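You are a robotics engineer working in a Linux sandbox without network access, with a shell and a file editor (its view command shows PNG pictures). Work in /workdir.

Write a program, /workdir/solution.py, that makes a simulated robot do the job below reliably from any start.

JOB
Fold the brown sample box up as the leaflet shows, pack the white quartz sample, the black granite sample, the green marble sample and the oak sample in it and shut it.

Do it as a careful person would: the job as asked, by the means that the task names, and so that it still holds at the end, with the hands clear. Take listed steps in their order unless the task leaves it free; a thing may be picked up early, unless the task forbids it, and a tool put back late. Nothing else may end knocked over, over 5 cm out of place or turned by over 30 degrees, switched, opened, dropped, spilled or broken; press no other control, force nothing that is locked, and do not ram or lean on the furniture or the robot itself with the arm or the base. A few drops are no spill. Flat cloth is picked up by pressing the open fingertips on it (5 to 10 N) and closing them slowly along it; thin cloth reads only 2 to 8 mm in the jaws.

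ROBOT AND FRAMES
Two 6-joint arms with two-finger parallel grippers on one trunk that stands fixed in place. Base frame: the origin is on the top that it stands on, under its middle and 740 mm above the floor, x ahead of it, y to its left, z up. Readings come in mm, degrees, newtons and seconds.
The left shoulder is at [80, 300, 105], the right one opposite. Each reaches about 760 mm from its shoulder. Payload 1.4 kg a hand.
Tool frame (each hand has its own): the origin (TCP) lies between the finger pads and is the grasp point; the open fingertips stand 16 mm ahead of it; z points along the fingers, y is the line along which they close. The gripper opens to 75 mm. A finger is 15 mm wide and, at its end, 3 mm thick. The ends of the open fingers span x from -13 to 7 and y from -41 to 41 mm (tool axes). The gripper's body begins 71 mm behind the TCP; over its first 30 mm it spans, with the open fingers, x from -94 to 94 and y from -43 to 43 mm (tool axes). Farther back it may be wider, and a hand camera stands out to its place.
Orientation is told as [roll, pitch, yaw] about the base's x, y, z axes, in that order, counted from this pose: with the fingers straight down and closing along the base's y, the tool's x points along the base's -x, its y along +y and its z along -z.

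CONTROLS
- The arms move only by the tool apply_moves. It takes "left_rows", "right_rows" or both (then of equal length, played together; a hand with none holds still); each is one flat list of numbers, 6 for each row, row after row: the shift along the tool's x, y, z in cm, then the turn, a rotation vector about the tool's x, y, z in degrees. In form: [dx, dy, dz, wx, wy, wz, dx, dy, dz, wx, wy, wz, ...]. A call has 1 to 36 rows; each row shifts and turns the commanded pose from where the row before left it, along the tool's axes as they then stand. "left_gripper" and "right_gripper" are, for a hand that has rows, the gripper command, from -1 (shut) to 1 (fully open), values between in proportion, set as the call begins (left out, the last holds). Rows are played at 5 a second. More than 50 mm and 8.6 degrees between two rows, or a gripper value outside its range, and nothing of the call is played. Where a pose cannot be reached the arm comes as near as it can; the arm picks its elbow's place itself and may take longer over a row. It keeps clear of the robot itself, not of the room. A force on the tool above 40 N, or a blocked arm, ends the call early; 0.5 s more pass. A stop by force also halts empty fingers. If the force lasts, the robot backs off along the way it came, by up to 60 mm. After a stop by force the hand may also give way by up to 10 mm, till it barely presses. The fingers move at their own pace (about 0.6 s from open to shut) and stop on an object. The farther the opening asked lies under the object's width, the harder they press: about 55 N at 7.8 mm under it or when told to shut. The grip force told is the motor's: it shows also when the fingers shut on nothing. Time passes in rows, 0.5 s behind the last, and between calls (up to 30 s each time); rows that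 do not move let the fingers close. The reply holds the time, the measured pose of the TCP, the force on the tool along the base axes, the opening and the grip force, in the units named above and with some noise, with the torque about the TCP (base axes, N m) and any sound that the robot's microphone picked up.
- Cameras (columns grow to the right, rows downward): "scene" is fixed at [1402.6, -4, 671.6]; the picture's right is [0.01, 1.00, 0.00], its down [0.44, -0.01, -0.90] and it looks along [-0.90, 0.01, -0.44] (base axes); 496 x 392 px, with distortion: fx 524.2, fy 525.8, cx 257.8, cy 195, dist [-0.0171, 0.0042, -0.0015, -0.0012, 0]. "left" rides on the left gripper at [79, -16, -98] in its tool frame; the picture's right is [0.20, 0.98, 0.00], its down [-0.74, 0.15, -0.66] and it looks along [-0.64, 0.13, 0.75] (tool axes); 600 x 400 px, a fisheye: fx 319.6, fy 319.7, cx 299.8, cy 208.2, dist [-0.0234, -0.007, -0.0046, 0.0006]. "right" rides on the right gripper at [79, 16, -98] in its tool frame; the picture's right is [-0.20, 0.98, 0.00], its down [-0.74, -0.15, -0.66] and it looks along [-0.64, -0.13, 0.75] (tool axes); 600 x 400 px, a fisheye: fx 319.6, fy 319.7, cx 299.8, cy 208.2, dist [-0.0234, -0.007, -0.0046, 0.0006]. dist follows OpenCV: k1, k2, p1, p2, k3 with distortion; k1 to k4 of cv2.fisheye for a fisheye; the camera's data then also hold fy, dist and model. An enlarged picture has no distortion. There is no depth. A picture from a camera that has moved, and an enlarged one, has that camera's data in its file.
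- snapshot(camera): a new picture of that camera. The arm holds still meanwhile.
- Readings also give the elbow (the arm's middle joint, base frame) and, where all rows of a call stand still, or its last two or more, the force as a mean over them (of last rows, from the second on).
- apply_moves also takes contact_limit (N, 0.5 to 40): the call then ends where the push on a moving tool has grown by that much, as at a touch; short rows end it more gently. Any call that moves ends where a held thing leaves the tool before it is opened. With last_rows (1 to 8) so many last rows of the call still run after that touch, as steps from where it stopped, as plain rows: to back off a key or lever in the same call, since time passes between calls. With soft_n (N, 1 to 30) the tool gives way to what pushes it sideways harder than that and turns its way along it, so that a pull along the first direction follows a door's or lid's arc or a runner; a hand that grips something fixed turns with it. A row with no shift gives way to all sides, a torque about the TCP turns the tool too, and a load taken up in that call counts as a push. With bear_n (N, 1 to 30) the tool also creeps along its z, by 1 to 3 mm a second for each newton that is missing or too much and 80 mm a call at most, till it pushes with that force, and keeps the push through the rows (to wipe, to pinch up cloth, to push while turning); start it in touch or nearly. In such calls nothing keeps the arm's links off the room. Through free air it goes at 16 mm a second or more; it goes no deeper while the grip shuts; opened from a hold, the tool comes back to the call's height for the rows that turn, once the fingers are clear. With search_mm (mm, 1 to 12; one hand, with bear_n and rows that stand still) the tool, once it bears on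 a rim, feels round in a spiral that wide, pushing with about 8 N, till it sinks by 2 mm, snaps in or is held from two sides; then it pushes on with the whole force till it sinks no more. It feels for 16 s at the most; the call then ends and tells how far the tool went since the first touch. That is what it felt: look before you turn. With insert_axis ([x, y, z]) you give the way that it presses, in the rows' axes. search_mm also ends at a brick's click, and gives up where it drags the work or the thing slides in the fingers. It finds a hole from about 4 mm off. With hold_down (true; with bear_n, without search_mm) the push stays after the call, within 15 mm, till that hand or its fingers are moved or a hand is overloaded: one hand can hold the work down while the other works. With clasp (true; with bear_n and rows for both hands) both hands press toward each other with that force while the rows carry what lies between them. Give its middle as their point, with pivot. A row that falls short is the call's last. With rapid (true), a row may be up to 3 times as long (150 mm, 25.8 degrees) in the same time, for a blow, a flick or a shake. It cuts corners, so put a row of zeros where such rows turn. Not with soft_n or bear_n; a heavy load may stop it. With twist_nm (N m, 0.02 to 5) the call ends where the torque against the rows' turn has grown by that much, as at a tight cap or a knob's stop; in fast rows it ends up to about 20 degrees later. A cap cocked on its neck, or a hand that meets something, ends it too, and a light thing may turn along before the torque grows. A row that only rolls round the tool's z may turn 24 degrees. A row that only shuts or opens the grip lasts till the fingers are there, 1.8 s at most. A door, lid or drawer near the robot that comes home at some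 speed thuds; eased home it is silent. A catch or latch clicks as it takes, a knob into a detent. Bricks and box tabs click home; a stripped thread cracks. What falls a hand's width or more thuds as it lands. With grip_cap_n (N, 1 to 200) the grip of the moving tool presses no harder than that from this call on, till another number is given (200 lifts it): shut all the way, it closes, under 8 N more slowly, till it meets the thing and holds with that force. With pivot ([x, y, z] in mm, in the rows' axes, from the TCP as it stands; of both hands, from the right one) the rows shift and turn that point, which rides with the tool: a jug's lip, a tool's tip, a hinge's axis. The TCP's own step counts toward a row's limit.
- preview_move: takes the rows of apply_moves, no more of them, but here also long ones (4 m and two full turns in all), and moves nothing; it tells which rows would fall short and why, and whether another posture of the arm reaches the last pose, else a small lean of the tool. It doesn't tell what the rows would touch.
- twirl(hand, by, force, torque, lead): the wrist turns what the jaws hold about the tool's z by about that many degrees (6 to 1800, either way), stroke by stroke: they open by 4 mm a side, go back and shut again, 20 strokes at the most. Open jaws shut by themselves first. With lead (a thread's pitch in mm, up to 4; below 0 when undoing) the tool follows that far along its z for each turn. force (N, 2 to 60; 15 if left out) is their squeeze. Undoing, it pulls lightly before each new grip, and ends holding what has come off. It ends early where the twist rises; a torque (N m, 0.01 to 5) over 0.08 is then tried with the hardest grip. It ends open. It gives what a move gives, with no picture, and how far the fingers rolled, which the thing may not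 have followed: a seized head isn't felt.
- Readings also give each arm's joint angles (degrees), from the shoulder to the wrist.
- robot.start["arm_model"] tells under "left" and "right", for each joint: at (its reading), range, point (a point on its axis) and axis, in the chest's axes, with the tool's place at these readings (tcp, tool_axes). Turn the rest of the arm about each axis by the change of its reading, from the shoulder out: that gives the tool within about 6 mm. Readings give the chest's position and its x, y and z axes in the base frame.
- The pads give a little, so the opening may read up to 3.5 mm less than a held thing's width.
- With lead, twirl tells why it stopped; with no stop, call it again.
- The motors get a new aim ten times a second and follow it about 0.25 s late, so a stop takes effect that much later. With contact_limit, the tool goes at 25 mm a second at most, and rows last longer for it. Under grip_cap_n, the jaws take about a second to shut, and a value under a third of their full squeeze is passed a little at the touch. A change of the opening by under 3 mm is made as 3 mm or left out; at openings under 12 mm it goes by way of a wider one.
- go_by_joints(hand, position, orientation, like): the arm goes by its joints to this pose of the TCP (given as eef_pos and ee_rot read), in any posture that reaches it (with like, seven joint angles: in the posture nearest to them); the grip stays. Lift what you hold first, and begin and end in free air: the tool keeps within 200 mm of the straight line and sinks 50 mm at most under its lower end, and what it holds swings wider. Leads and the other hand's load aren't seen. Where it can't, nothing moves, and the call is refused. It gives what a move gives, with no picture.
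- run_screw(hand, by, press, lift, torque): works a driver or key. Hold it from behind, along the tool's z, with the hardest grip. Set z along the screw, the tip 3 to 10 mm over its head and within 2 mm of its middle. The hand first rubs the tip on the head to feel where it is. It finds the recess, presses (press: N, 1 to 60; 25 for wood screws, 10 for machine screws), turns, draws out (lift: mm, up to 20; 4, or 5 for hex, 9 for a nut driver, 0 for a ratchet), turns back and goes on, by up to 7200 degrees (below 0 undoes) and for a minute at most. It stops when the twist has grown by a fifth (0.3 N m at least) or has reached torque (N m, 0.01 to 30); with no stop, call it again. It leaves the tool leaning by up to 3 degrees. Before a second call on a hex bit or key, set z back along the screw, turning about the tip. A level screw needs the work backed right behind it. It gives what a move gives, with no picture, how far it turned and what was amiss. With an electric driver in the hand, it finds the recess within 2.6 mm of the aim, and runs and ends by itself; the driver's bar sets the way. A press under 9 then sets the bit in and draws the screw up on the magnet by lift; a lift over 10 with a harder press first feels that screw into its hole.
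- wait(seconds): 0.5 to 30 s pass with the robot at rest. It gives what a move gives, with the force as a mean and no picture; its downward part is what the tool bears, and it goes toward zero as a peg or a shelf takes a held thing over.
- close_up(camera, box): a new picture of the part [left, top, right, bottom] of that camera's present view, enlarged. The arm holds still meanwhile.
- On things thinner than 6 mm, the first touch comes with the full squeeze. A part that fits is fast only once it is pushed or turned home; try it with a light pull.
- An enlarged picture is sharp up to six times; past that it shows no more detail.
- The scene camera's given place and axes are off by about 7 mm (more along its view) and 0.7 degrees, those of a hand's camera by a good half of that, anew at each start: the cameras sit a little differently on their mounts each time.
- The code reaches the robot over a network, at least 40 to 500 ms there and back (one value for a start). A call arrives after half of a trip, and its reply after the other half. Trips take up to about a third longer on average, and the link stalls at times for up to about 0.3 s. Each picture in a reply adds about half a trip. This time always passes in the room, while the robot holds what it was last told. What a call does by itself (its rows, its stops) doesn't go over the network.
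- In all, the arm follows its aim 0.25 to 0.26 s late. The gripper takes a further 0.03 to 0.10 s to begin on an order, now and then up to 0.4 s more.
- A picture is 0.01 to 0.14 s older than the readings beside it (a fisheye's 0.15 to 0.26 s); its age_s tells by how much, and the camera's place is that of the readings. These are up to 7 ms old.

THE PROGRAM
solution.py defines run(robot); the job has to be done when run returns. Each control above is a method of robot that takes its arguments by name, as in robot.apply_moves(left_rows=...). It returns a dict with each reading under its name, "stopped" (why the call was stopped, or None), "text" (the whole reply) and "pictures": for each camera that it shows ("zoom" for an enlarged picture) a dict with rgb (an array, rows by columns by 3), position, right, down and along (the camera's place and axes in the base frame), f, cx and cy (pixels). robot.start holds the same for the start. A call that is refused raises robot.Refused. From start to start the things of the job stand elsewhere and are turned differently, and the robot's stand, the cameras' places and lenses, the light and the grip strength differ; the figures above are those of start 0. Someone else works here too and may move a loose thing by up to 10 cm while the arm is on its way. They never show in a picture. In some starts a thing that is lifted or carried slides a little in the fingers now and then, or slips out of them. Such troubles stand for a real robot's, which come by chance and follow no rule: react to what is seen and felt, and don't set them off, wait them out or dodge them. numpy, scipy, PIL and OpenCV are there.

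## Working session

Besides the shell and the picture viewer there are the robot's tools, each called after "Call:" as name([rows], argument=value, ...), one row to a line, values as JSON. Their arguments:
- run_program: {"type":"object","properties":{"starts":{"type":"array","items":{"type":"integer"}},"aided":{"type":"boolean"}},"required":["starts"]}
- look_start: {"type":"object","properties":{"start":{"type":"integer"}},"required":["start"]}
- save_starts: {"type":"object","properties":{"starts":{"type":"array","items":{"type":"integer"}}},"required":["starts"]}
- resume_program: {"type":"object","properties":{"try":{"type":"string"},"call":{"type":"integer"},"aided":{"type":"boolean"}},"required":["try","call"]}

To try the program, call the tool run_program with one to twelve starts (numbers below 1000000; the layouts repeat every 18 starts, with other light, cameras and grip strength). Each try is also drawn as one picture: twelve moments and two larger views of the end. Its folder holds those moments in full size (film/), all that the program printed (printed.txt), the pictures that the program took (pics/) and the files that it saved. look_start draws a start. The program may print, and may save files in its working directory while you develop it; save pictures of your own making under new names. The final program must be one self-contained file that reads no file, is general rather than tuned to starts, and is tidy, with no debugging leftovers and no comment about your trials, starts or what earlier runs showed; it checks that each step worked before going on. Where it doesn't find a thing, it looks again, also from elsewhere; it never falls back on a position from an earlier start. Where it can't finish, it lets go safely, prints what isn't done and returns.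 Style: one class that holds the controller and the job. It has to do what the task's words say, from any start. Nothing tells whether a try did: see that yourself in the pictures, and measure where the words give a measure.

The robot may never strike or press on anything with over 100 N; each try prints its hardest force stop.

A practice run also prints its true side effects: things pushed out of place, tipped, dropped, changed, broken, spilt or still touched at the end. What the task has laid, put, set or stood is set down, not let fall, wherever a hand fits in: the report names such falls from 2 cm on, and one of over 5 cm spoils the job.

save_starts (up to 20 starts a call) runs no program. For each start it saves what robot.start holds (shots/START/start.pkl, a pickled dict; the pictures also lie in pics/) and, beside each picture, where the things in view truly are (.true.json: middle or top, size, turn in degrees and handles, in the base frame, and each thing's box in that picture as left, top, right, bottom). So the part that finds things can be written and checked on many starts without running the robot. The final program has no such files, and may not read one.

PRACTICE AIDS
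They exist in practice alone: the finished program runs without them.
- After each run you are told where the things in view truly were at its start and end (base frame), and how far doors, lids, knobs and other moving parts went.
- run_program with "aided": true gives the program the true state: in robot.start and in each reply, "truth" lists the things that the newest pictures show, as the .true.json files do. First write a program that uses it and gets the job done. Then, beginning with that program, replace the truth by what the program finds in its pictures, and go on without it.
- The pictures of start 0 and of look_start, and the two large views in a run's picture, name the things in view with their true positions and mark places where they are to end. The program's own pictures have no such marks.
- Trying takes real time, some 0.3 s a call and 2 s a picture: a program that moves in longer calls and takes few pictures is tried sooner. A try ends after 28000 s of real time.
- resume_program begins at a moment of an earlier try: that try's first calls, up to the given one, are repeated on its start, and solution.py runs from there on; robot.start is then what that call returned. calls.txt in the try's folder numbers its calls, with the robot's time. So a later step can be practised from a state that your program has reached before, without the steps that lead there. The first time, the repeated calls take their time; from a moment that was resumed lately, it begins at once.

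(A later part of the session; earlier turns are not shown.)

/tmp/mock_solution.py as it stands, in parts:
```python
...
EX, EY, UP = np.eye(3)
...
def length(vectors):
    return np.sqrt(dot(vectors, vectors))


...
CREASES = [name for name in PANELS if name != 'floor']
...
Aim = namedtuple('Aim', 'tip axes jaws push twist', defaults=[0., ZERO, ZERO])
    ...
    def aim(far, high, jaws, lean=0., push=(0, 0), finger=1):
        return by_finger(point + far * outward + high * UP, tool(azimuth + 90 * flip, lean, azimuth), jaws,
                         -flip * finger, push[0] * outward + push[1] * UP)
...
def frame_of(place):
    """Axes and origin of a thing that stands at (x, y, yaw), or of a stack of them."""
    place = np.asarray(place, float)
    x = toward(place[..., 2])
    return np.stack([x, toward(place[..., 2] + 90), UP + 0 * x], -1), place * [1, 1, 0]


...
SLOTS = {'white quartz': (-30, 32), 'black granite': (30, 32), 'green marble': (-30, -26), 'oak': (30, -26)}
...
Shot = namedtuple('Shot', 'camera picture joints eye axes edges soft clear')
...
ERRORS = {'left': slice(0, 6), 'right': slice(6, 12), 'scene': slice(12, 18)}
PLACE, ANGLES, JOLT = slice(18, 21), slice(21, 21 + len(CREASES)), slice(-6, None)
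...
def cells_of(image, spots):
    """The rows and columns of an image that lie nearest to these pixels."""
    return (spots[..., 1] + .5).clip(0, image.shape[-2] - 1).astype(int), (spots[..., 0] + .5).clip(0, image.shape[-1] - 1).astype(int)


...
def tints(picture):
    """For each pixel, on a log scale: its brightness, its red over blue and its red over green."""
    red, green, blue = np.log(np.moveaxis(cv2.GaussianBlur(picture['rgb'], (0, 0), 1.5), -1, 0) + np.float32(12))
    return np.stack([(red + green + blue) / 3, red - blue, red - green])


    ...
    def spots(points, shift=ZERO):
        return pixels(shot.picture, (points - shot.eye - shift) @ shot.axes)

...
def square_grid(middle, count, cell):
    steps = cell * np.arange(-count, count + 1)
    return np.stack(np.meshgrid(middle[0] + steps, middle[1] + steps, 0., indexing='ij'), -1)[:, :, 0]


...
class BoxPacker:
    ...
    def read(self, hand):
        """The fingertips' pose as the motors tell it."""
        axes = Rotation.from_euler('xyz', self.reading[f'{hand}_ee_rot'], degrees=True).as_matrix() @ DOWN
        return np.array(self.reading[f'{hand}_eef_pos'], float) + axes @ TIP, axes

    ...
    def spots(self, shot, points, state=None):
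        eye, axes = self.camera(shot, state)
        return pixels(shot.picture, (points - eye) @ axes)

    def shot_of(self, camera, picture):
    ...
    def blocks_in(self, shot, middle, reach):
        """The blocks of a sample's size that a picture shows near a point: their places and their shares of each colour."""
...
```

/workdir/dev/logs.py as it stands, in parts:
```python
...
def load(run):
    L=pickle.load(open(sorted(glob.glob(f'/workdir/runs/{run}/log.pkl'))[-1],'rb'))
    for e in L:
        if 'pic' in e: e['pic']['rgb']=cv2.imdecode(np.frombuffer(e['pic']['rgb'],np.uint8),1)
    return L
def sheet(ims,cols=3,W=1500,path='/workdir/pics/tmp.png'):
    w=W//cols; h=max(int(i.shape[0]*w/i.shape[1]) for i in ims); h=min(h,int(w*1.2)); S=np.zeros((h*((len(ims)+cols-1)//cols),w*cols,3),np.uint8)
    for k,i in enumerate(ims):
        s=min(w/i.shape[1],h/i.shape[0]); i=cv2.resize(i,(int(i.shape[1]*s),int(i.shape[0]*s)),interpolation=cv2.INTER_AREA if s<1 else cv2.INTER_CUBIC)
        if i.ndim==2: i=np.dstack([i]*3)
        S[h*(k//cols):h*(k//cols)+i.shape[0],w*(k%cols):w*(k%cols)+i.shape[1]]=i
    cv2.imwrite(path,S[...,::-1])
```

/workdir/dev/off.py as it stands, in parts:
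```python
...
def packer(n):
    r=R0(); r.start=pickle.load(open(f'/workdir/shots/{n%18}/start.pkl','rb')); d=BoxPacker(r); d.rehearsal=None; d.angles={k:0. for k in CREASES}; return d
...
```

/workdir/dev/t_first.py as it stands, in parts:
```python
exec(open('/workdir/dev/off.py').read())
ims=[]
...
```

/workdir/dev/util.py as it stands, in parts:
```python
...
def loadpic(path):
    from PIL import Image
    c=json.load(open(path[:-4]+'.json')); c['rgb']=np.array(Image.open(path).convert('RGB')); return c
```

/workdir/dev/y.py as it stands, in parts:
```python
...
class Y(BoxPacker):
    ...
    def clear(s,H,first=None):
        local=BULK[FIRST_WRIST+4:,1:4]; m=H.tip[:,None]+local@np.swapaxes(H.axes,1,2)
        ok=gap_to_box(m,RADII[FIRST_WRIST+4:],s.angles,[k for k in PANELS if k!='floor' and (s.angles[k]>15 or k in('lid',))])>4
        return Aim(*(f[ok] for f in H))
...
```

View /workdir/runs/079_start0/film.png

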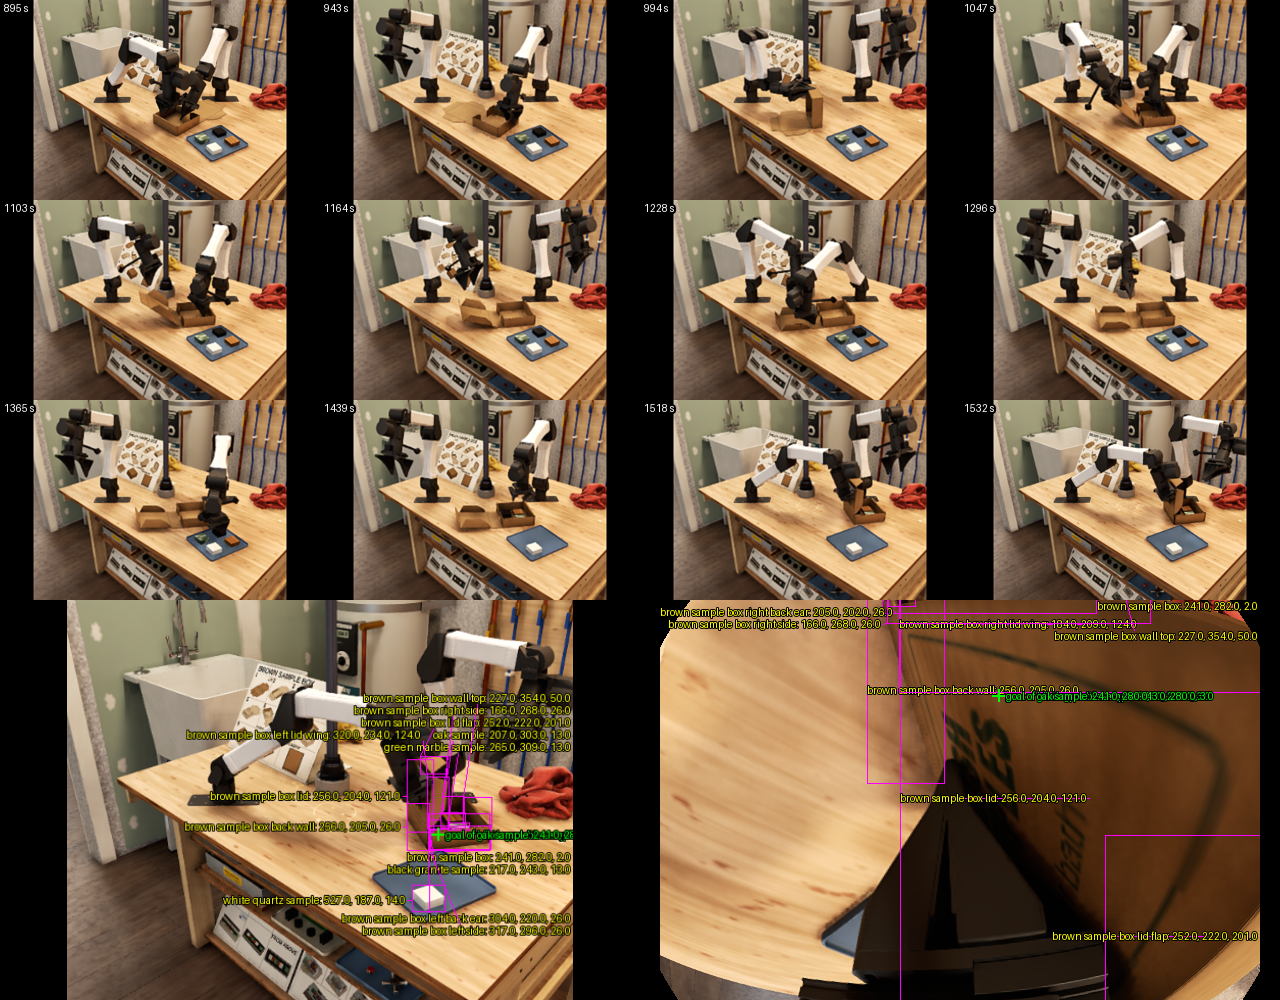

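```bash
cd /workdir; cat dev/e30.py; cat runs/059*/printed.txt | cut -c1-200 | tail -42; cat /tmp/mock_all.txt | grep -E "start|Trying|Not done|END|Error|move the" | cut -c1-140
```

```text
def shut(s,head=180,lean=40,d=105):
    be=s.angles['back wall']
    def P(be,la,n=-2,push=ZERO,d=d,ln=None):
        o,S,N=s.lid_frame(be,la); ln=np.interp(be+la,[100,160],[lean,25]) if ln is None else ln
        return Aim(o+S*d+N*n,tool(head,ln,90),0.,push)
    s.work(P(be,0,-5,d=185)); s.work(P(be,0,-22,d=160),P(be,0,-14,d=135)); s.rep('under')
    s.work(P(60,0,-6,d=125),P(75,0,d=120),P(90,0,d=118),mm=20); s.rep('up')
    for a,b in ((0,30),(30,50),(50,70)):
        s.work(*[P(90,t,push=-UP*t/70) for t in np.linspace(a,b,3)[1:]],mm=12); s.rep('shut')
    return P
Y.shut=shut
def tuck(s,P,A,B):
    def F(la,ph,e,push,R,X,back=0):
        o,S,N=s.lid_frame(90,la); c,n=cos_sin(ph); f=S*c+N*n; m=-S*n+N*c
        return Aim(o+S*(FLAP_CREASE-LID_CREASE)+f*e-m*(4+back)+X*EX,R,0.,m*push)
    other=balls(A,s.joints(A),0.); best=[]
    for hd,ln,to,X in product(range(0,360,45),(35,50),(-90,-60,-120),(-30,0,30)):
        R=tool(hd,ln,to); way=[F(70,60,28,0,R,X,25),F(70,60,28,0,R,X),F(70,80,28,2,R,X),F(70,106,28,3.5,R,X),F(78,104,22,4,R,X),F(78,104,16,0,R,X,30)]
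        r,m,k=bulk(B,s.in_room(stacked(way))); Bx,o=frame_of(s.place)
        g=gap_to_box((m[3,:FIRST_FINGER+0]-o)@Bx,RADII[:FIRST_FINGER],dict(s.angles,**{'back wall':90,'lid':70,'lid flap':100}))
        g2=gap_to_box((m[3,FIRST_FINGER+2:]-o)@Bx,RADII[FIRST_FINGER+2:],dict(s.angles,**{'back wall':90,'lid':70,'lid flap':100}))
        best.append((min(3*r.min(),s.gap_to_things(m).min(),gap_between(k,RADII,other,RADII).min(),g,g2*6+10),hd,ln,to,X,way))
    room,*st,way=max(best,key=lambda b:b[0]); print('TUCK',room,st); way=[s.in_room(a) for a in way]
    s.travel(B,way[0]); s.zoom((0,0,50),130); s.rep('ready',A,B)
    for a in way[1:4]: s.move({B:[a]},mm=8); s.rep('tuck',A,B)
    s.zoom((0,0,50),130)
    s.move({B:[way[4]],A:[s.in_room(P(90,78,push=-2*UP))]},mm=6); s.rep('down',A,B); s.zoom((0,0,50),130)
    s.move({B:[way[5]],A:[s.in_room(P(90,80,push=-2*UP))]},mm=10); s.rep('out',A,B)
    s.move({B:[raised(drawn_back(way[5],30),20)]})
    for la,f in ((85,3),(90,4),(90,8)): s.work(P(90,la,push=-f*UP-EY),mm=8); s.rep('press')
    s.work(P(90,90),raised(P(90,90),30),raised(P(90,90),60),mm=10); s.zoom((0,0,50),130); s.rep('off'); s.pause(10); s.zoom((0,0,50),130); s.rep('later')

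def push_wing(s,sx,head,lean,to,wait=2):
    R=tool(head,lean,90-90*sx+to)
    def P(d,n,push=ZERO): return Aim(np.array([sx*(WING_CREASE+d),205,n]),R,0.,push)
    s.work(raised(P(38,24),45)); s.work(P(38,22)); s.work(P(10,25),P(-5,27,-2*sx*EX),P(-20,22,-2*sx*EX-2*UP),mm=8); s.rep('push')
    s.work(P(-27,7,-6*UP),mm=6); s.rep('push'); s.pause(wait)
    s.work(P(-15,30),P(10,60),mm=12); s.rep('off')
Y.push_wing=push_wing
def run(robot):
    d=Y(robot); d.hide=('LFE','RFE','IW','WT','FW','LBE','RBE')
    for sx in (-1,1):
        d.angles['back wall']=0; H=d.presses([(-sx*40,200),(-sx*40,150),(0,135),(-sx*40,110)],leans=(0,20,35)); d.look()
        d.do(d.push_wing,[dict(sx=sx,head=h,lean=l,to=0) for h in (0,90,180,270) for l in (0,15,25)],H,hands=["right"]); print(d.lasthold)
    d.do(d.shift_box,[dict(w,to=(385,-50,115)) for w in WALL_STYLES]); fake(d,(385,-50,115))
    d.do(d.raise_back,WALL_STYLES); fake(d,back_wall=40)
    d.do(d.shift_box,[dict(w,to=(375,-25,145)) for w in WALL_STYLES]); fake(d,(375,-25,145)); d.zoom(); d.look(); d.mark('raised')
    for n,p in zip(('white quartz sample','black granite sample','green marble sample','oak sample'),((-30,30),(30,30),(-30,-22),(30,-22))): d.pack(n,p)
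    d.rest(); d.zoom(); d.look(); d.mark('packed')
    close(d)
def close(d):
    room,_,h,st,aims=d.choose(d.shut,[dict(lean=l) for l in (36,45)],None); print(room,h,st); d.worker=h
    d.travel(h,d.in_room(Aim(*(f[0] for f in aims)))); P=d.shut(**st); d.zoom((0,0,50),130); d.look(); d.mark('ajar'); fake(d,back_wall=90,lid=70)
    if d.angles['lid']>60: tuck(d,P,h,OTHER[h])
tilt    l 14,100,153 e-1,1,7 F0,-0,-1 op9 | LS=91 RS=91 BW=88 RLW=99 LLW=98 flap=58 | 323 -86 79 116 90 
down    l 14,-73,25 e-1,0,4 F-1,-0,-1 op9 | LS=91 RS=91 BW=38 RLW=99 LLW=98 flap=58 | 387 -50 2 116 0 
off     l 16,-72,68 e1,1,-4 F1,0,1 op36 | LS=91 RS=91 BW=38 RLW=99 LLW=98 flap=58 | 387 -50 2 116 0 
DO shift_box left {'way': 1, 'lean': 20, 'to': (375, -25, 145)} room 71
slid    l 75,-56,23 e-1,0,-0 F0,-0,0 op9 | LS=91 RS=91 BW=38 RLW=99 LLW=98 flap=58 | 377 -28 2 145 0 
MARK raised 353
PACK white quartz sample left 1.6494430537042017 [1, 2, 24, np.float64(1.8831476845680672)]
44.3
put     l -28,32,12 e2,2,6 F-1,0,-2 op44 | LS=91 RS=91 BW=38 RLW=99 LLW=98 flap=58 | 376 -28 1 144 0 
[-28.1  30.2  13. ] -270.0
PACK black granite sample left 12.889310670890687 [1, 3, 0, np.float64(4.296436890296896)]
44.3
put     l 30,30,11 e0,0,5 F-1,1,-2 op44 | LS=91 RS=91 BW=38 RLW=99 LLW=98 flap=58 | 376 -28 1 144 0 
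[30.6 25.9 13. ] -180.0
PACK green marble sample left 15.215088002887292 [1, 2, 12, np.float64(5.738362667629097)]
44.3
put     l -27,-22,10 e3,0,4 F-1,-0,-1 op44 | LS=91 RS=91 BW=38 RLW=99 LLW=98 flap=58 | 376 -28 1 144 0 
[-26.6 -23.   13. ] -270.0
PACK oak sample left 15.21508800288742 [1, 2, 12, np.float64(5.73836266762914)]
44.0
put     l 30,-19,23 e-0,3,16 F-2,0,-7 op44 | LS=91 RS=91 BW=38 RLW=99 LLW=98 flap=58 | 376 -28 1 144 0 
[ 31.1 -20.7  13. ] -270.0
MARK packed 391
43.22786408916474 right {'lean': 36}
under   r -0,229,105 e-0,0,2 F0,-2,-2 op0 | LS=91 RS=91 BW=38 RLW=99 LLW=98 flap=58 | 376 -28 2 144 0 
up      r 1,82,166 e1,3,-2 F0,-1,-0 op0 | LS=91 RS=91 BW=86 lid=5 RLW=99 LLW=98 flap=58 | 376 -28 2 144 0 
shut    r 2,31,139 e2,5,-3 F-0,-1,-1 op0 | LS=91 RS=91 BW=91 lid=28 RLW=99 LLW=98 flap=58 | 376 -28 2 144 0 
shut    r 2,3,117 e2,6,-2 F-0,-1,-1 op0 | LS=91 RS=91 BW=91 lid=48 RLW=99 LLW=98 flap=58 | 376 -27 2 144 0 
shut    r 2,-16,85 e2,5,-3 F-0,-1,-1 op0 | LS=91 RS=91 BW=91 lid=69 RLW=99 LLW=98 flap=58 | 376 -27 2 144 0 
MARK ajar 399
TUCK 43.086422409929575 [225, 50, -60, 30]
ready   r 1,-15,85 e2,5,-2 F-0,-1,-1 op0 | l 31,-97,104 e1,1,1 F-0,0,-0 op0 | LS=91 RS=91 BW=91 lid=69 RLW=99 LLW=98 flap=58 | 376 -27 2 144 0 
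tuck    r 1,-16,85 e2,5,-2 F-0,-1,-1 op0 | l 31,-82,83 e1,0,-1 F-0,-0,0 op0 | LS=91 RS=91 BW=91 lid=69 RLW=99 LLW=98 flap=58 | 376 -27 2 144 0 
tuck    r 1,-16,85 e2,5,-2 F-0,-1,-1 op0 | l 31,-74,76 e1,2,-0 F-0,1,-1 op0 | LS=91 RS=91 BW=91 lid=73 RLW=99 LLW=98 flap=74 | 376 -27 2 144 0 
tuck    r 2,-14,84 e2,6,-3 F-0,-1,-1 op0 | l 33,-60,70 e3,4,-1 F-0,2,0 op0 | LS=91 RS=91 BW=91 lid=75 RLW=99 LLW=98 flap=95 | 375 -30 2 146 0 
down    r 2,-17,74 e2,9,1 F0,-3,-4 op0 | l 33,-61,58 e3,6,1 F-0,3,0 op0 | LS=91 RS=91 BW=91 lid=80 RLW=99 LLW=98 flap=97 | 374 -31 2 147 0 
out     r 1,-19,67 e1,8,-2 F0,-2,-3 op0 | l 32,-94,64 e2,3,2 F-0,-0,-0 op0 | LS=91 RS=91 BW=91 lid=84 RLW=98 LLW=98 flap=92 | 374 -31 2 147 0 
press   r 2,-22,54 e2,6,-7 F-0,-2,-2 op0 | LS=91 RS=91 BW=91 lid=91 RLW=98 LLW=98 flap=89 | 374 -31 2 147 0 
press   r 1,-23,45 e1,6,-7 F-0,-1,-3 op0 | LS=91 RS=91 BW=91 lid=94 RLW=98 LLW=98 flap=85 | 374 -31 2 147 0 
press   r 1,-22,44 e1,7,-8 F-0,-1,-6 op0 | LS=91 RS=91 BW=91 lid=95 RLW=98 LLW=98 flap=85 | 374 -31 2 147 0 
off     r 0,-29,108 e0,-0,-3 F-0,1,1 op0 | LS=91 RS=91 BW=91 lid=95 RLW=98 LLW=98 flap=85 | 374 -31 2 147 0 
later   r 0,-29,110 e0,-0,-2 F-0,0,1 op0 | LS=91 RS=91 BW=91 lid=95 RLW=98 LLW=98 flap=85 | 374 -31 2 147 0 
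--- start 0
[40 93s] DO move the box 220,0,90 left (0, 1, 0) room 40 
[136 340s] DO move the box 260,-120,-10 left (0, 1, 25) room 33 
[402 919s] END cpu 100
--- start 1
[64 141s] DO move the box 280,-40,70 left (0, 1, 12) room 40 
[106 248s] DO move the box 200,140,-10 left (0, 1, 25) room 39 
[230 534s] DO move the box 220,140,130 right (-90, -1, 35) room 18 
[242 561s] DO move the box 220,140,-170 left (-90, 1, 0) room 31 
[428 993s] END cpu 112
--- start 2
[40 92s] DO move the box 200,-80,110 right (180, -1, 0) room 40 
[52 116s] DO move the box 160,-40,80 right (180, -1, 0) room 30 
[103 235s] DO move the box 280,-60,70 right (0, 1, 0) room 33 
[130 301s] DO move the box 160,-120,30 left (0, 1, 25) room 39 
[157 359s] DO move the box 240,-80,-160 right (0, 1, 0) room 24 
[169 388s] DO move the box 260,-60,-150 right (180, -1, 0) room 40 
[290 659s] DO move the box 200,120,-180 left (-90, 1, 0) room 40 
Trying to set the right wing: the left hand does not reach.
Trying to set the right wing: the left hand does not reach.
[395 914s] END cpu 128
--- start 3
[16 29s] DO move the box 200,-140,131 left (0, 225, 90) room 40 
[50 111s] DO move the box 160,-40,120 right (180, -1, 0) room 31 
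[62 135s] DO move the box 140,-40,70 left (180, -1, 0) room 25 
[128 291s] DO move the box 200,-40,60 right (180, 1, 12) room 40 
[140 312s] DO move the box 240,200,-60 right (0, -1, 12) room 37 
[182 416s] DO move the box 260,-100,0 right (0, -1, 25) room 38 
[194 441s] DO move the box 260,-120,0 left (180, -1, 25) room 40 
[460 1023s] END cpu 140
--- start 4
[40 85s] DO move the box 260,-40,80 left (0, 1, 12) room 40 
[106 252s] DO move the box 200,180,-10 left (0, 1, 0) room 40 
[229 532s] DO move the box 220,-140,-10 right (-90, -1, 0) room 27 
[415 960s] END cpu 115
--- start 5
Trying to fold the right side up: the left hand does not reach.
Trying to fold the right side up: the left hand does not reach.
[28 48s] END cpu 12
--- start 7
[16 29s] DO move the box 180,-160,139 left (0, 225, 90) room 40 
[50 106s] DO move the box 280,-40,70 right (180, -1, 0) room 24 
[131 316s] DO move the box 240,-60,130 left (0, 1, 0) room 40 
[143 341s] DO move the box 260,-60,-150 left (0, -1, 12) room 40 
[264 613s] DO move the box 260,-140,-20 left (-90, -1, 35) room 27 
[276 638s] DO move the box 240,-160,-10 right (-90, -1, 0) room 40 
[448 1022s] END cpu 123
--- start 8
[16 29s] DO move the box 220,-100,28 left (170, 315, 90) room 40 
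[50 113s] DO move the box 180,-60,80 right (0, 1, 0) room 40 
[101 238s] DO move the box 300,-100,60 right (180, -1, 0) room 40 
[128 307s] DO move the box 180,-140,20 left (0, 1, 0) room 17 
[170 413s] DO move the box 240,20,-10 right (0, -1, 25) room 25 
[277 641s] DO move the box 220,-120,0 right (-90, -1, 0) room 40 
[449 1019s] END cpu 144
--- start 9
[16 29s] DO move the box 240,-100,17 left (0, 0, 90) room 40 
[50 106s] DO move the box 200,0,90 right (0, -1, 0) room 33 
[101 234s] DO move the box 300,-80,70 left (180, -1, 25) room 40 
[128 300s] DO move the box 200,140,-10 left (0, 1, 12) room 40 
[252 586s] DO move the box 200,-120,-10 right (-90, -1, 0) room 26 
[264 612s] DO move the box 220,-140,-10 right (-90, -1, 0) room 40 
[450 1020s] END cpu 128
--- start 10
[40 89s] DO move the box 160,-40,80 right (180, -1, 0) room 30 
[106 250s] DO move the box 200,-60,100 left (180, -1, 12) room 40 
[118 278s] DO move the box 140,-40,-110 right (180, -1, 12) room 40 
[160 385s] DO move the box 260,120,-180 right (0, 1, 25) room 39 
[426 986s] END cpu 110
--- start 11
[40 91s] DO move the box 220,-80,110 right (0, 1, 0) room 27 
[91 212s] DO move the box 240,-120,140 left (0, -1, 12) room 40 
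[103 233s] DO move the box 240,-100,-140 left (0, -1, 12) room 40 
[115 256s] DO move the box 280,-40,-110 left (0, -1, 12) room 40 
[194 457s] DO move the box 260,-20,-140 right (0, -1, 0) room 40 
[278 637s] DO move the box 240,-140,-20 left (-90, -1, 35) room 21 
[290 662s] DO move the box 220,-180,0 right (-90, -1, 0) room 8 
[464 1065s] END cpu 126
--- start 12
[40 90s] DO move the box 200,-80,120 left (0, 1, 0) room 27 
```

```bash
cd /workdir; ls runs/079*/pics | head -20; cat dev/sheet.py dev/logs.py; sed -n 552,563p runs/079*/calls.txt; cat /tmp/mock_all.txt | grep -E "start|Trying|Not done|END|Error|move the" | cut -c1-140 | tail -n +68
```

```text
601_zoom.json
601_zoom.png
604_zoom.json
604_zoom.png
605_left.json
605_left.png
608_right.json
608_right.png
617_right.json
617_right.png
618_zoom.json
618_zoom.png
620_left.json
620_left.png
622_left.json
622_left.png
626_right.json
626_right.png
627_zoom.json
627_zoom.png
import sys,glob
from PIL import Image,ImageDraw
run=sorted(glob.glob('/workdir/runs/'+sys.argv[1]+'*'))[-1]
pat=sys.argv[2] if len(sys.argv)>2 else ''
fs=[f for f in sorted(glob.glob(run+'/pics/*.png')) if '000_' not in f and any(p in f.split('/')[-1] for p in pat.split(','))]
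sl=sys.argv[3] if len(sys.argv)>3 else ':'
fs=eval('fs['+sl+']')
cols=int(sys.argv[4]) if len(sys.argv)>4 else 3
w=1500//cols; h=int(w*0.72)
W=Image.new('RGB',(w*cols,h*((len(fs)+cols-1)//cols)))
for k,f in enumerate(fs):
    i=Image.open(f).convert('RGB'); s=min(w/i.width,h/i.height); i=i.resize((int(i.width*s),int(i.height*s)),Image.LANCZOS)
    ImageDraw.Draw(i).text((3,3),f.split('/')[-1][:-4],fill=(255,255,0)); W.paste(i,(w*(k%cols),h*(k//cols)))
W.save('/workdir/pics/tmp.png'); print(len(fs))
import pickle,glob,cv2,numpy as np
def load(run):
    L=pickle.load(open(sorted(glob.glob(f'/workdir/runs/{run}/log.pkl'))[-1],'rb'))
    for e in L:
        if 'pic' in e: e['pic']['rgb']=cv2.imdecode(np.frombuffer(e['pic']['rgb'],np.uint8),1)
    return L
def sheet(ims,cols=3,W=1500,path='/workdir/pics/tmp.png'):
    w=W//cols; h=max(int(i.shape[0]*w/i.shape[1]) for i in ims); h=min(h,int(w*1.2)); S=np.zeros((h*((len(ims)+cols-1)//cols),w*cols,3),np.uint8)
    for k,i in enumerate(ims):
        s=min(w/i.shape[1],h/i.shape[0]); i=cv2.resize(i,(int(i.shape[1]*s),int(i.shape[0]*s)),interpolation=cv2.INTER_AREA if s<1 else cv2.INTER_CUBIC)
        if i.ndim==2: i=np.dstack([i]*3)
        S[h*(k//cols):h*(k//cols)+i.shape[0],w*(k%cols):w*(k%cols)+i.shape[1]]=i
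    cv2.imwrite(path,S[...,::-1])
552 1330.7 s snapshot
553 1331.9 s close_up
554 1338.1 s apply_moves
555 1338.5 s snapshot
556 1342.9 s apply_moves
557 1343.3 s snapshot
558 1345.4 s go_by_joints
559 1346.5 s go_by_joints
560 1352.5 s apply_moves
561 1353.0 s snapshot
562 1354.2 s close_up
563 1360.1 s apply_moves
[160 385s] DO move the box 260,120,-180 right (0, 1, 25) room 39 
[426 986s] END cpu 110
--- start 11
[40 91s] DO move the box 220,-80,110 right (0, 1, 0) room 27 
[91 212s] DO move the box 240,-120,140 left (0, -1, 12) room 40 
[103 233s] DO move the box 240,-100,-140 left (0, -1, 12) room 40 
[115 256s] DO move the box 280,-40,-110 left (0, -1, 12) room 40 
[194 457s] DO move the box 260,-20,-140 right (0, -1, 0) room 40 
[278 637s] DO move the box 240,-140,-20 left (-90, -1, 35) room 21 
[290 662s] DO move the box 220,-180,0 right (-90, -1, 0) room 8 
[464 1065s] END cpu 126
--- start 12
[40 90s] DO move the box 200,-80,120 left (0, 1, 0) room 27 
[91 207s] DO move the box 240,-120,150 left (0, -1, 12) room 40 
[103 229s] DO move the box 240,-140,-170 left (180, 1, 25) room 40 
[115 252s] DO move the box 240,-120,-140 left (180, 1, 25) room 40 
[127 274s] DO move the box 240,-40,-100 right (0, -1, 12) room 40 
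[184 426s] DO move the box 300,-140,-40 right (0, -1, 12) room 40 
[290 656s] DO move the box 320,-80,-140 left (-90, -1, 20) room 40 
[302 682s] DO move the box 480,20,140 left (-90, 1, 20) room 25 
[474 1078s] END cpu 127
--- start 13
[16 31s] DO move the box 160,-60,-3 left (170, 315, -90) room 35 
Trying to fold the right side up: the left hand does not reach.
Trying to fold the right side up: the left hand does not reach.
[48 98s] END cpu 15
--- start 14
[16 29s] DO move the box 260,-140,10 left (0, 0, 90) room 40 
[50 105s] DO move the box 200,-60,80 right (0, -1, 0) room 40 
[101 232s] DO move the box 320,-20,70 left (180, -1, 25) room 40 
[128 298s] DO move the box 180,-140,20 left (0, 1, 25) room 29 
[170 406s] DO move the box 180,20,130 left (0, 1, 0) room 15 
[182 432s] DO move the box 260,120,-180 left (0, -1, 12) room 30 
[448 1033s] END cpu 134
--- start 15
[40 89s] DO move the box 200,-140,130 right (0, 1, 0) room 28 
[107 254s] DO move the box 140,-60,170 right (180, -1, 0) room 31 
[119 279s] DO move the box 160,-40,-180 left (180, 1, 12) room 40 
[131 301s] DO move the box 180,-80,-160 left (180, 1, 12) room 40 
```

```bash
cd /workdir; ls runs/079*/pics/*.png | xargs -n1 basename | tr '\n' ' '; python3 dev/sheet.py 079 left 1:7 3
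```

```text
601_zoom.png 604_zoom.png 605_left.png 608_right.png 617_right.png 618_zoom.png 620_left.png 622_left.png 626_right.png 627_zoom.png 629_left.png 635_zoom.png 636_left.png 642_left.png 643_zoom.png 645_left.png 650_zoom.png 651_left.png 657_left.png 658_zoom.png 660_left.png 665_zoom.png 666_left.png 673_left.png 674_zoom.png 676_zoom.png 677_right.png 680_left.png 688_left.png 689_zoom.png 691_zoom.png 692_left.png 700_left.png 701_zoom.png 703_zoom.png 704_right.png 708_left.png 6
```

View /workdir/pics/tmp.png

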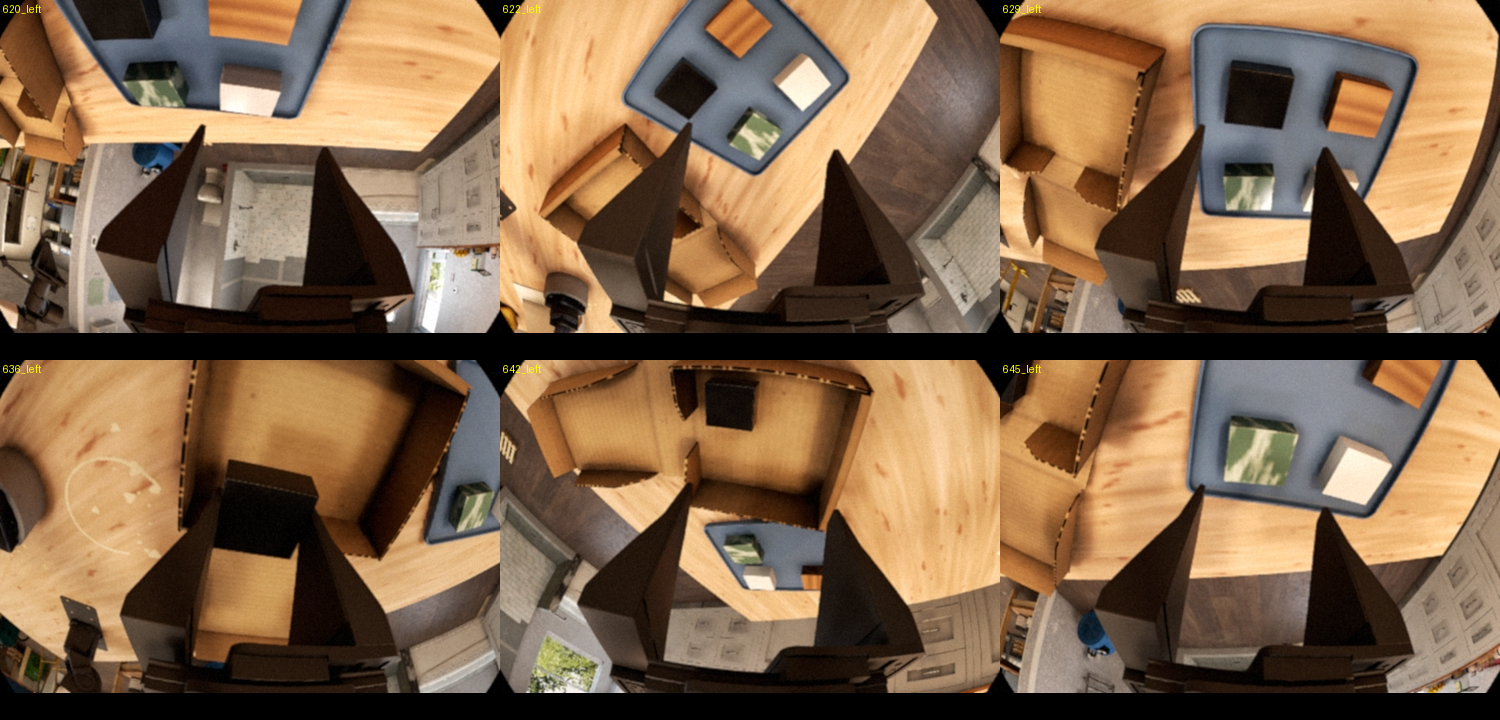

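```bash
cd /workdir; cat >> dev/off.py <<'EOF'
import base64,zlib,re as _re
from util import loadpic
def replay(run):
    """(packer, entries); use shot_at(d,e) to set the packer to that moment and get its Shot"""
    path=sorted(glob.glob(f'/workdir/runs/{run}*'))[-1]; L=pickle.load(open(path+'/log.pkl','rb')); d=packer(int(path.split('start')[-1]))
    fs=[f for f in sorted(glob.glob(path+'/pics/*.png'),key=lambda f:int(f.split('/')[-1].split('_')[0])) if '/000_' not in f][-len(L):]
    for e,f in zip(L,fs): e['file']=f
    S=sorted(glob.glob(path+'/state_*.txt'),key=lambda f:int(_re.findall(r'\d+',f)[-1])); d.states=S
    if S: load_state(d,S[0])
    return d,L
def load_state(d,f):
    d.__dict__.update(pickle.loads(zlib.decompress(base64.b64decode(open(f).read())))); d.aim={h:Aim(*a) for h,a in d.aim.items()}; d.lenses={k:Shot(*v) for k,v in d.lenses.items()}
    for k in ('to_thing','to_tall','to_void'): setattr(d,k,getattr(d,k).astype(float))
def shot_at(d,e):
    st=e['state']; d.reading=e['reading']; d.offset={c:st[p] for c,p in ERRORS.items()}; d.place=st[PLACE]; d.angles=dict(zip(CREASES,st[ANGLES])); d.doubts=e['doubts'].astype(float)
    d.mount=e['mount']; d.samples=dict(e['samples']); d.packed=list(e['packed']); pic=loadpic(e['file']); pic={k:np.array(v) if isinstance(v,list) else v for k,v in pic.items()}
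    return d.shot_of(e['camera'],pic)
EOF
cat > /tmp/t1.py <<'EOF'
exec(open('/workdir/dev/off.py').read())
d,L=replay('079')
for e in L:
    if e['file'].split('/')[-1][:3] in('620','622','629','645','660'):
        s=shot_at(d,e); print(e['n'],e['tag'],e['file'][-12:],{k:v for k,v in d.samples.items()})
        for k,v in d.samples.items():
            print('  ',k,e['things'][k+' sample']['centre'],d.blocks_in(s,v*[1,1,0],24)[:1])
EOF
OMP_NUM_THREADS=1 python3 /tmp/t1.py
```

```text
555 pack the white quartz sample 620_left.png {'white quartz': array([512.8, 234.3,  21. ]), 'black granite': array([412.8, 232.3,  27. ]), 'green marble': array([458.8, 146.3,  30. ]), 'oak': array([482.8, 270.3,  27. ])}
   white quartz [527.0, 187.0, 14.0] [(array([488.8, 244.3,  27. ]), array([-0. ,  0. ,  0. ,  0.4]))]
   black granite [410.0, 230.0, 14.0] [(array([412.8, 228.3,  18. ]), array([0. , 0.7, 0. , 0. ]))]
   green marble [458.0, 147.0, 14.0] [(array([454.8, 142.3,  39. ]), array([0.3, 0. , 0.9, 0. ]))]
   oak [479.0, 270.0, 14.0] [(array([478.8, 266.3,  27. ]), array([0. , 0. , 0. , 0.6]))]
557 pack the white quartz sample 622_left.png {'white quartz': array([512.8, 234.3,  21. ]), 'black granite': array([412.8, 232.3,  27. ]), 'green marble': array([458.8, 146.3,  30. ]), 'oak': array([482.8, 270.3,  27. ])}
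   white quartz [527.0, 187.0, 14.0] [(array([488.8, 258.3,  27. ]), array([-0. ,  0. ,  0. ,  0.8]))]
   black granite [410.0, 230.0, 14.0] [(array([412.8, 226.3,  21. ]), array([0., 1., 0., 0.]))]
   green marble [458.0, 147.0, 14.0] [(array([456.8, 144.3,  30. ]), array([0.5, 0. , 0.8, 0. ]))]
   oak [479.0, 270.0, 14.0] [(array([482.8, 264.3,  27. ]), array([0. , 0. , 0. , 0.9]))]
564 pack the black granite sample 629_left.png {'black granite': array([412.8, 224.8,  21. ]), 'green marble': array([456.8, 142.8,  30. ]), 'oak': array([482.8, 262.8,  27. ])}
   black granite [410.0, 230.0, 14.0] [(array([408.8, 226.8,  27. ]), array([-0.,  1.,  0.,  0.]))]
   green marble [458.0, 147.0, 14.0] [(array([452.8, 144.8,  30. ]), array([0.6, 0. , 0.8, 0. ]))]
   oak [479.0, 270.0, 14.0] [(array([476.8, 264.8,  27. ]), array([0. , 0. , 0. , 0.9]))]
579 pack the green marble sample 645_left.png {'green marble': array([456.8, 142.8,  30. ]), 'oak': array([482.8, 262.8,  27. ])}
   green marble [458.0, 147.0, 14.0] [(array([456.8, 144.8,  30. ]), array([0.3, 0. , 0.7, 0. ]))]
   oak [479.0, 270.0, 14.0] [(array([492.8, 270.8,  21. ]), array([0. , 0.1, 0. , 0.6]))]
594 pack the oak sample 660_left.png {'oak': array([482.8, 262.8,  27. ])}
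   oak [479.0, 270.0, 14.0] [(array([480.8, 264.8,  27. ]), array([0. , 0. , 0. , 0.8]))]
```

```bash
cd /workdir; ls -d runs/06[01]*; cat > /tmp/t2.py <<'EOF'
exec(open('/workdir/dev/off.py').read())
ims=[]
for r in sorted(glob.glob('/workdir/runs/061*')):
    d,L=replay(r.split('/')[-1]); S=[e for e in L if e['tag']=='start']; k=[i for i,e in enumerate(S) if e['camera']=='scene'][-1]
    T={n:t for e in L for n,t in e['things'].items() if n.endswith(' sample')}
    for e in S[k+1:]:
        s=shot_at(d,e); mid=np.mean([t['centre'] for t in T.values()],0)*[1,1,0]; print(r[-8:],e['file'][-12:]); im=s.picture['rgb'].copy()
        for p,sh in d.blocks_in(s,mid,170):
            n=min(T,key=lambda n:length(np.array(T[n]['centre'][:2])-p[:2])); print('   ',p,sh,n,p[:2]-T[n]['centre'][:2])
            B,o=frame_of(p); cv2.polylines(im,[d.spots(s,np.array([o+B@[a*22.5,b*22.5,24] for a,b in((1,1),(1,-1),(-1,-1),(-1,1))])).astype(np.int32)],True,(255,0,0),1)
        ims.append(im)
sheet(ims,3)
EOF
OMP_NUM_THREADS=1 python3 /tmp/t2.py
```

```text
runs/060_start0
runs/060_start13
runs/060_start3
runs/060_start5
runs/060_start7
runs/060_start9
runs/061_start0
runs/061_start3
runs/061_start6
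runs/061_start9
1_start0 30_right.png
    [410.5 230.5  24. ] [0. 1. 0. 0.] black granite sample [0.5 0.5]
    [458.5 146.5  30. ] [0.4 0.  0.8 0. ] green marble sample [ 0.5 -0.5]
    [482.5 268.5  27. ] [-0.   0.   0.   0.8] oak sample [ 3.5 -1.5]
    [528.5 188.5  27. ] [0.5 0.  0.  0. ] white quartz sample [1.5 1.5]
    [514.5 234.5  21. ] [ 0.8  0.  -0.   0. ] white quartz sample [-12.5  47.5]
    [410.5 178.5  27. ] [0.8 0.  0.  0. ] black granite sample [  0.5 -51.5]
1_start3 030_left.png
    [488.5  52.8  45. ] [0.2 0.  0.9 0. ] green marble sample [ -8.5 -14.2]
    [500.5 -67.2  42. ] [0.  0.  0.  0.9] oak sample [ 0.5 -9.2]
    [554.5 -13.2  42. ] [0.  0.9 0.  0. ] black granite sample [-5.5 -8.2]
    [434.5  -1.2  45. ] [0.7 0.  0.  0. ] white quartz sample [ -2.5 -16.2]
1_start6 036_left.png
    [392.2 153.2   3. ] [ 1.  -0.   0.8  0. ] white quartz sample [-7.8 -5.8]
    [304.2 237.2   0. ] [0.3 0.4 0.  0. ] black granite sample [-3.8 -6.8]
    [384.2 247.2   3. ] [-0.  0. -0.  1.] oak sample [-3.8 -6.8]
    [344.2 149.2   6. ] [0.  0.2 0.1 0. ] green marble sample [23.2  1.2]
1_start6 039_left.png
    [386.2 251.2   3. ] [-0.  0.  0.  1.] oak sample [-1.8 -2.8]
    [398.2 161.2   3. ] [ 1.  0.  0. -0.] white quartz sample [-1.8  2.2]
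    [306.2 243.2   3. ] [ 0.6  0.1  0.2 -0. ] black granite sample [-1.8 -0.8]
    [320.2 151.2  12. ] [ 0.1  0.   0.6 -0. ] green marble sample [-0.8  3.2]
1_start9 36_right.png
    [517.2 138.   33. ] [ 0.   0.  -0.   0.9] oak sample [14.2 -6. ]
    [453.2  90.   30. ] [0.4 0.  0.  0. ] black granite sample [14.2 -7. ]
    [481.2  -2.   27. ] [0.3 0.1 0.2 0. ] green marble sample [-13.8 -22. ]
    [549.2 104.   39. ] [0.9 0.  0.  0. ] white quartz sample [-10.8  37. ]
    [407.2  90.    0. ] [0.5 0.  0.  0. ] black granite sample [-31.8  -7. ]
    [411.2 -48.   12. ] [0. 0. 0. 1.] green marble sample [-83.8 -68. ]
1_start9 39_right.png
    [445.2  92.   33. ] [ 0.   0.9  0.  -0. ] black granite sample [ 6.2 -5. ]
    [497.2  16.   42. ] [0.4 0.  0.7 0. ] green marble sample [ 2.2 -4. ]
    [507.2 136.   27. ] [0.  0.  0.  0.9] oak sample [ 4.2 -8. ]
    [573.2  68.   36. ] [0.6 0.  0.  0. ] white quartz sample [13.2  1. ]
```

View /workdir/pics/tmp.png

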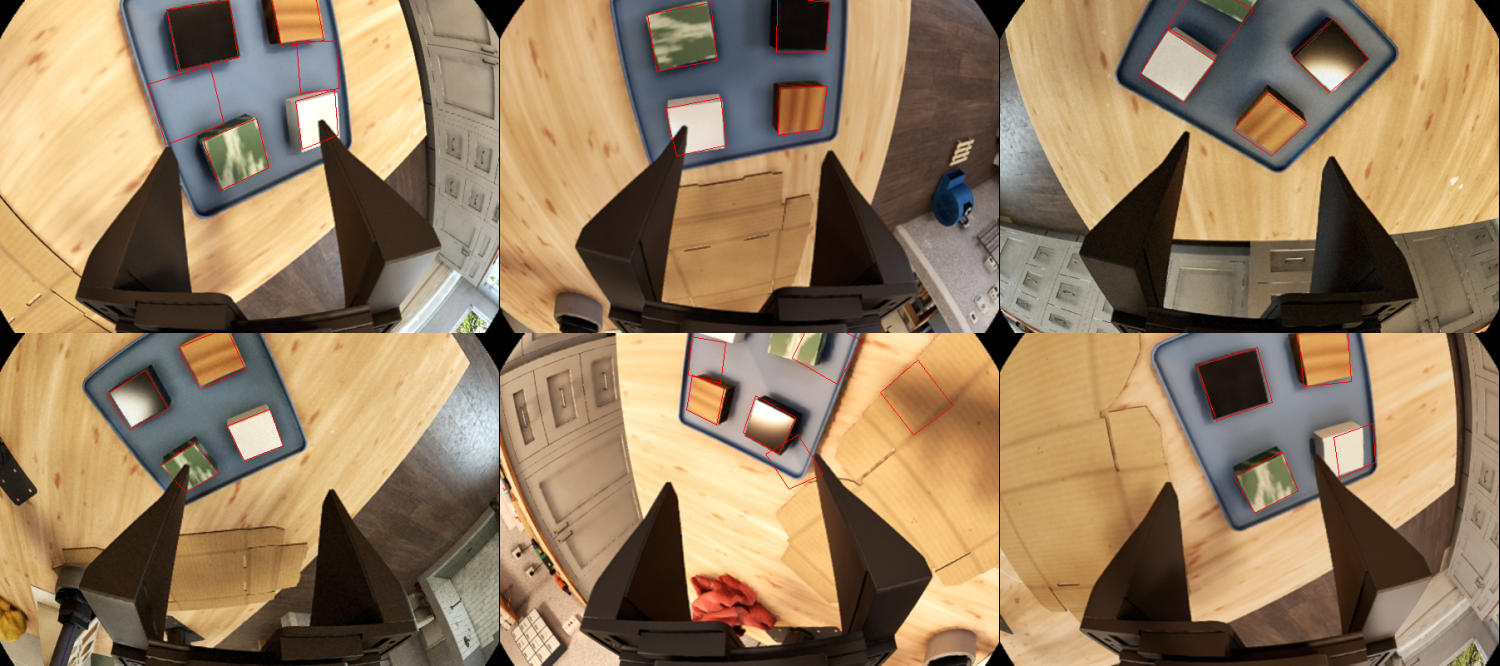

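```bash
cd /workdir; cat > /tmp/t3.py <<'EOF'
exec(open('/workdir/dev/off.py').read())
import json
rows={k:[] for k in list(SLOTS)+['tray']}
def take(d,s,T,tag):
    t=tints(s.picture)
    C=[]
    for n in SLOTS:
        if n+' sample' not in T: continue
        c=np.array(T[n+' sample']['centre'],float); C.append(c); g=square_grid(c,4,3)+24*UP; sp=d.spots(s,g); cells=cells_of(s.clear,sp)
        if s.clear[cells].all() and np.ptp(sp[...,1])>4: rows[n].append((tag,*np.median(t[(slice(None),*cells)].reshape(3,-1),1)))
    if len(C)==4:
        g=square_grid(np.mean(C,0),2,3)+4*UP; cells=cells_of(s.clear,d.spots(s,g))
        if s.clear[cells].all() and s.camera!='scene': rows['tray'].append((tag,*np.median(t[(slice(None),*cells)].reshape(3,-1),1)))
for r in ['061_start0','061_start3','061_start6','061_start9']:
    d,L=replay(r); T={n:t for e in L for n,t in e['things'].items() if n.endswith(' sample')}
    for e in L[8:60]:
        if e['camera']=='scene': continue
        e['state']=L[-1]['state']; take(d,shot_at(d,e),T,r[-1]+e['camera'][0])
for n,v in rows.items():
    a=np.array([x[1:] for x in v]); print(n,len(v)); np.set_printoptions(precision=2); print(np.percentile(a,[0,10,50,90,100],axis=0).T)
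EOF
OMP_NUM_THREADS=1 python3 /tmp/t3.py; cat /tmp/mock_all.txt | grep -E "start|Trying|Not done|END|Error" | cut -c1-140 | tail -n 8
```

```text
white quartz 15
[[4.58 5.38 5.48 5.54 5.58]
 [0.   0.08 0.14 0.28 0.33]
 [0.   0.01 0.05 0.08 0.15]]
black granite 22
[[3.5  3.74 4.22 5.02 5.3 ]
 [0.12 0.27 0.46 0.47 0.49]
 [0.02 0.12 0.24 0.25 0.26]]
green marble 29
[[ 4.44  5.09  5.18  5.24  5.29]
 [ 0.04  0.07  0.26  0.3   0.33]
 [-0.07 -0.05  0.02  0.04  0.15]]
oak 25
[[3.62 4.87 5.13 5.37 5.42]
 [0.39 0.46 0.79 0.97 1.09]
 [0.08 0.14 0.29 0.37 0.49]]
tray 33
[[ 3.7   4.86  5.07  5.19  5.23]
 [-0.29 -0.22 -0.09  0.14  0.52]
 [-0.13 -0.11 -0.05 -0.02  0.21]]
[474 1078s] END cpu 127
--- start 13
Trying to fold the right side up: the left hand does not reach.
Trying to fold the right side up: the left hand does not reach.
[48 98s] END cpu 15
--- start 14
[448 1033s] END cpu 134
--- start 15
```

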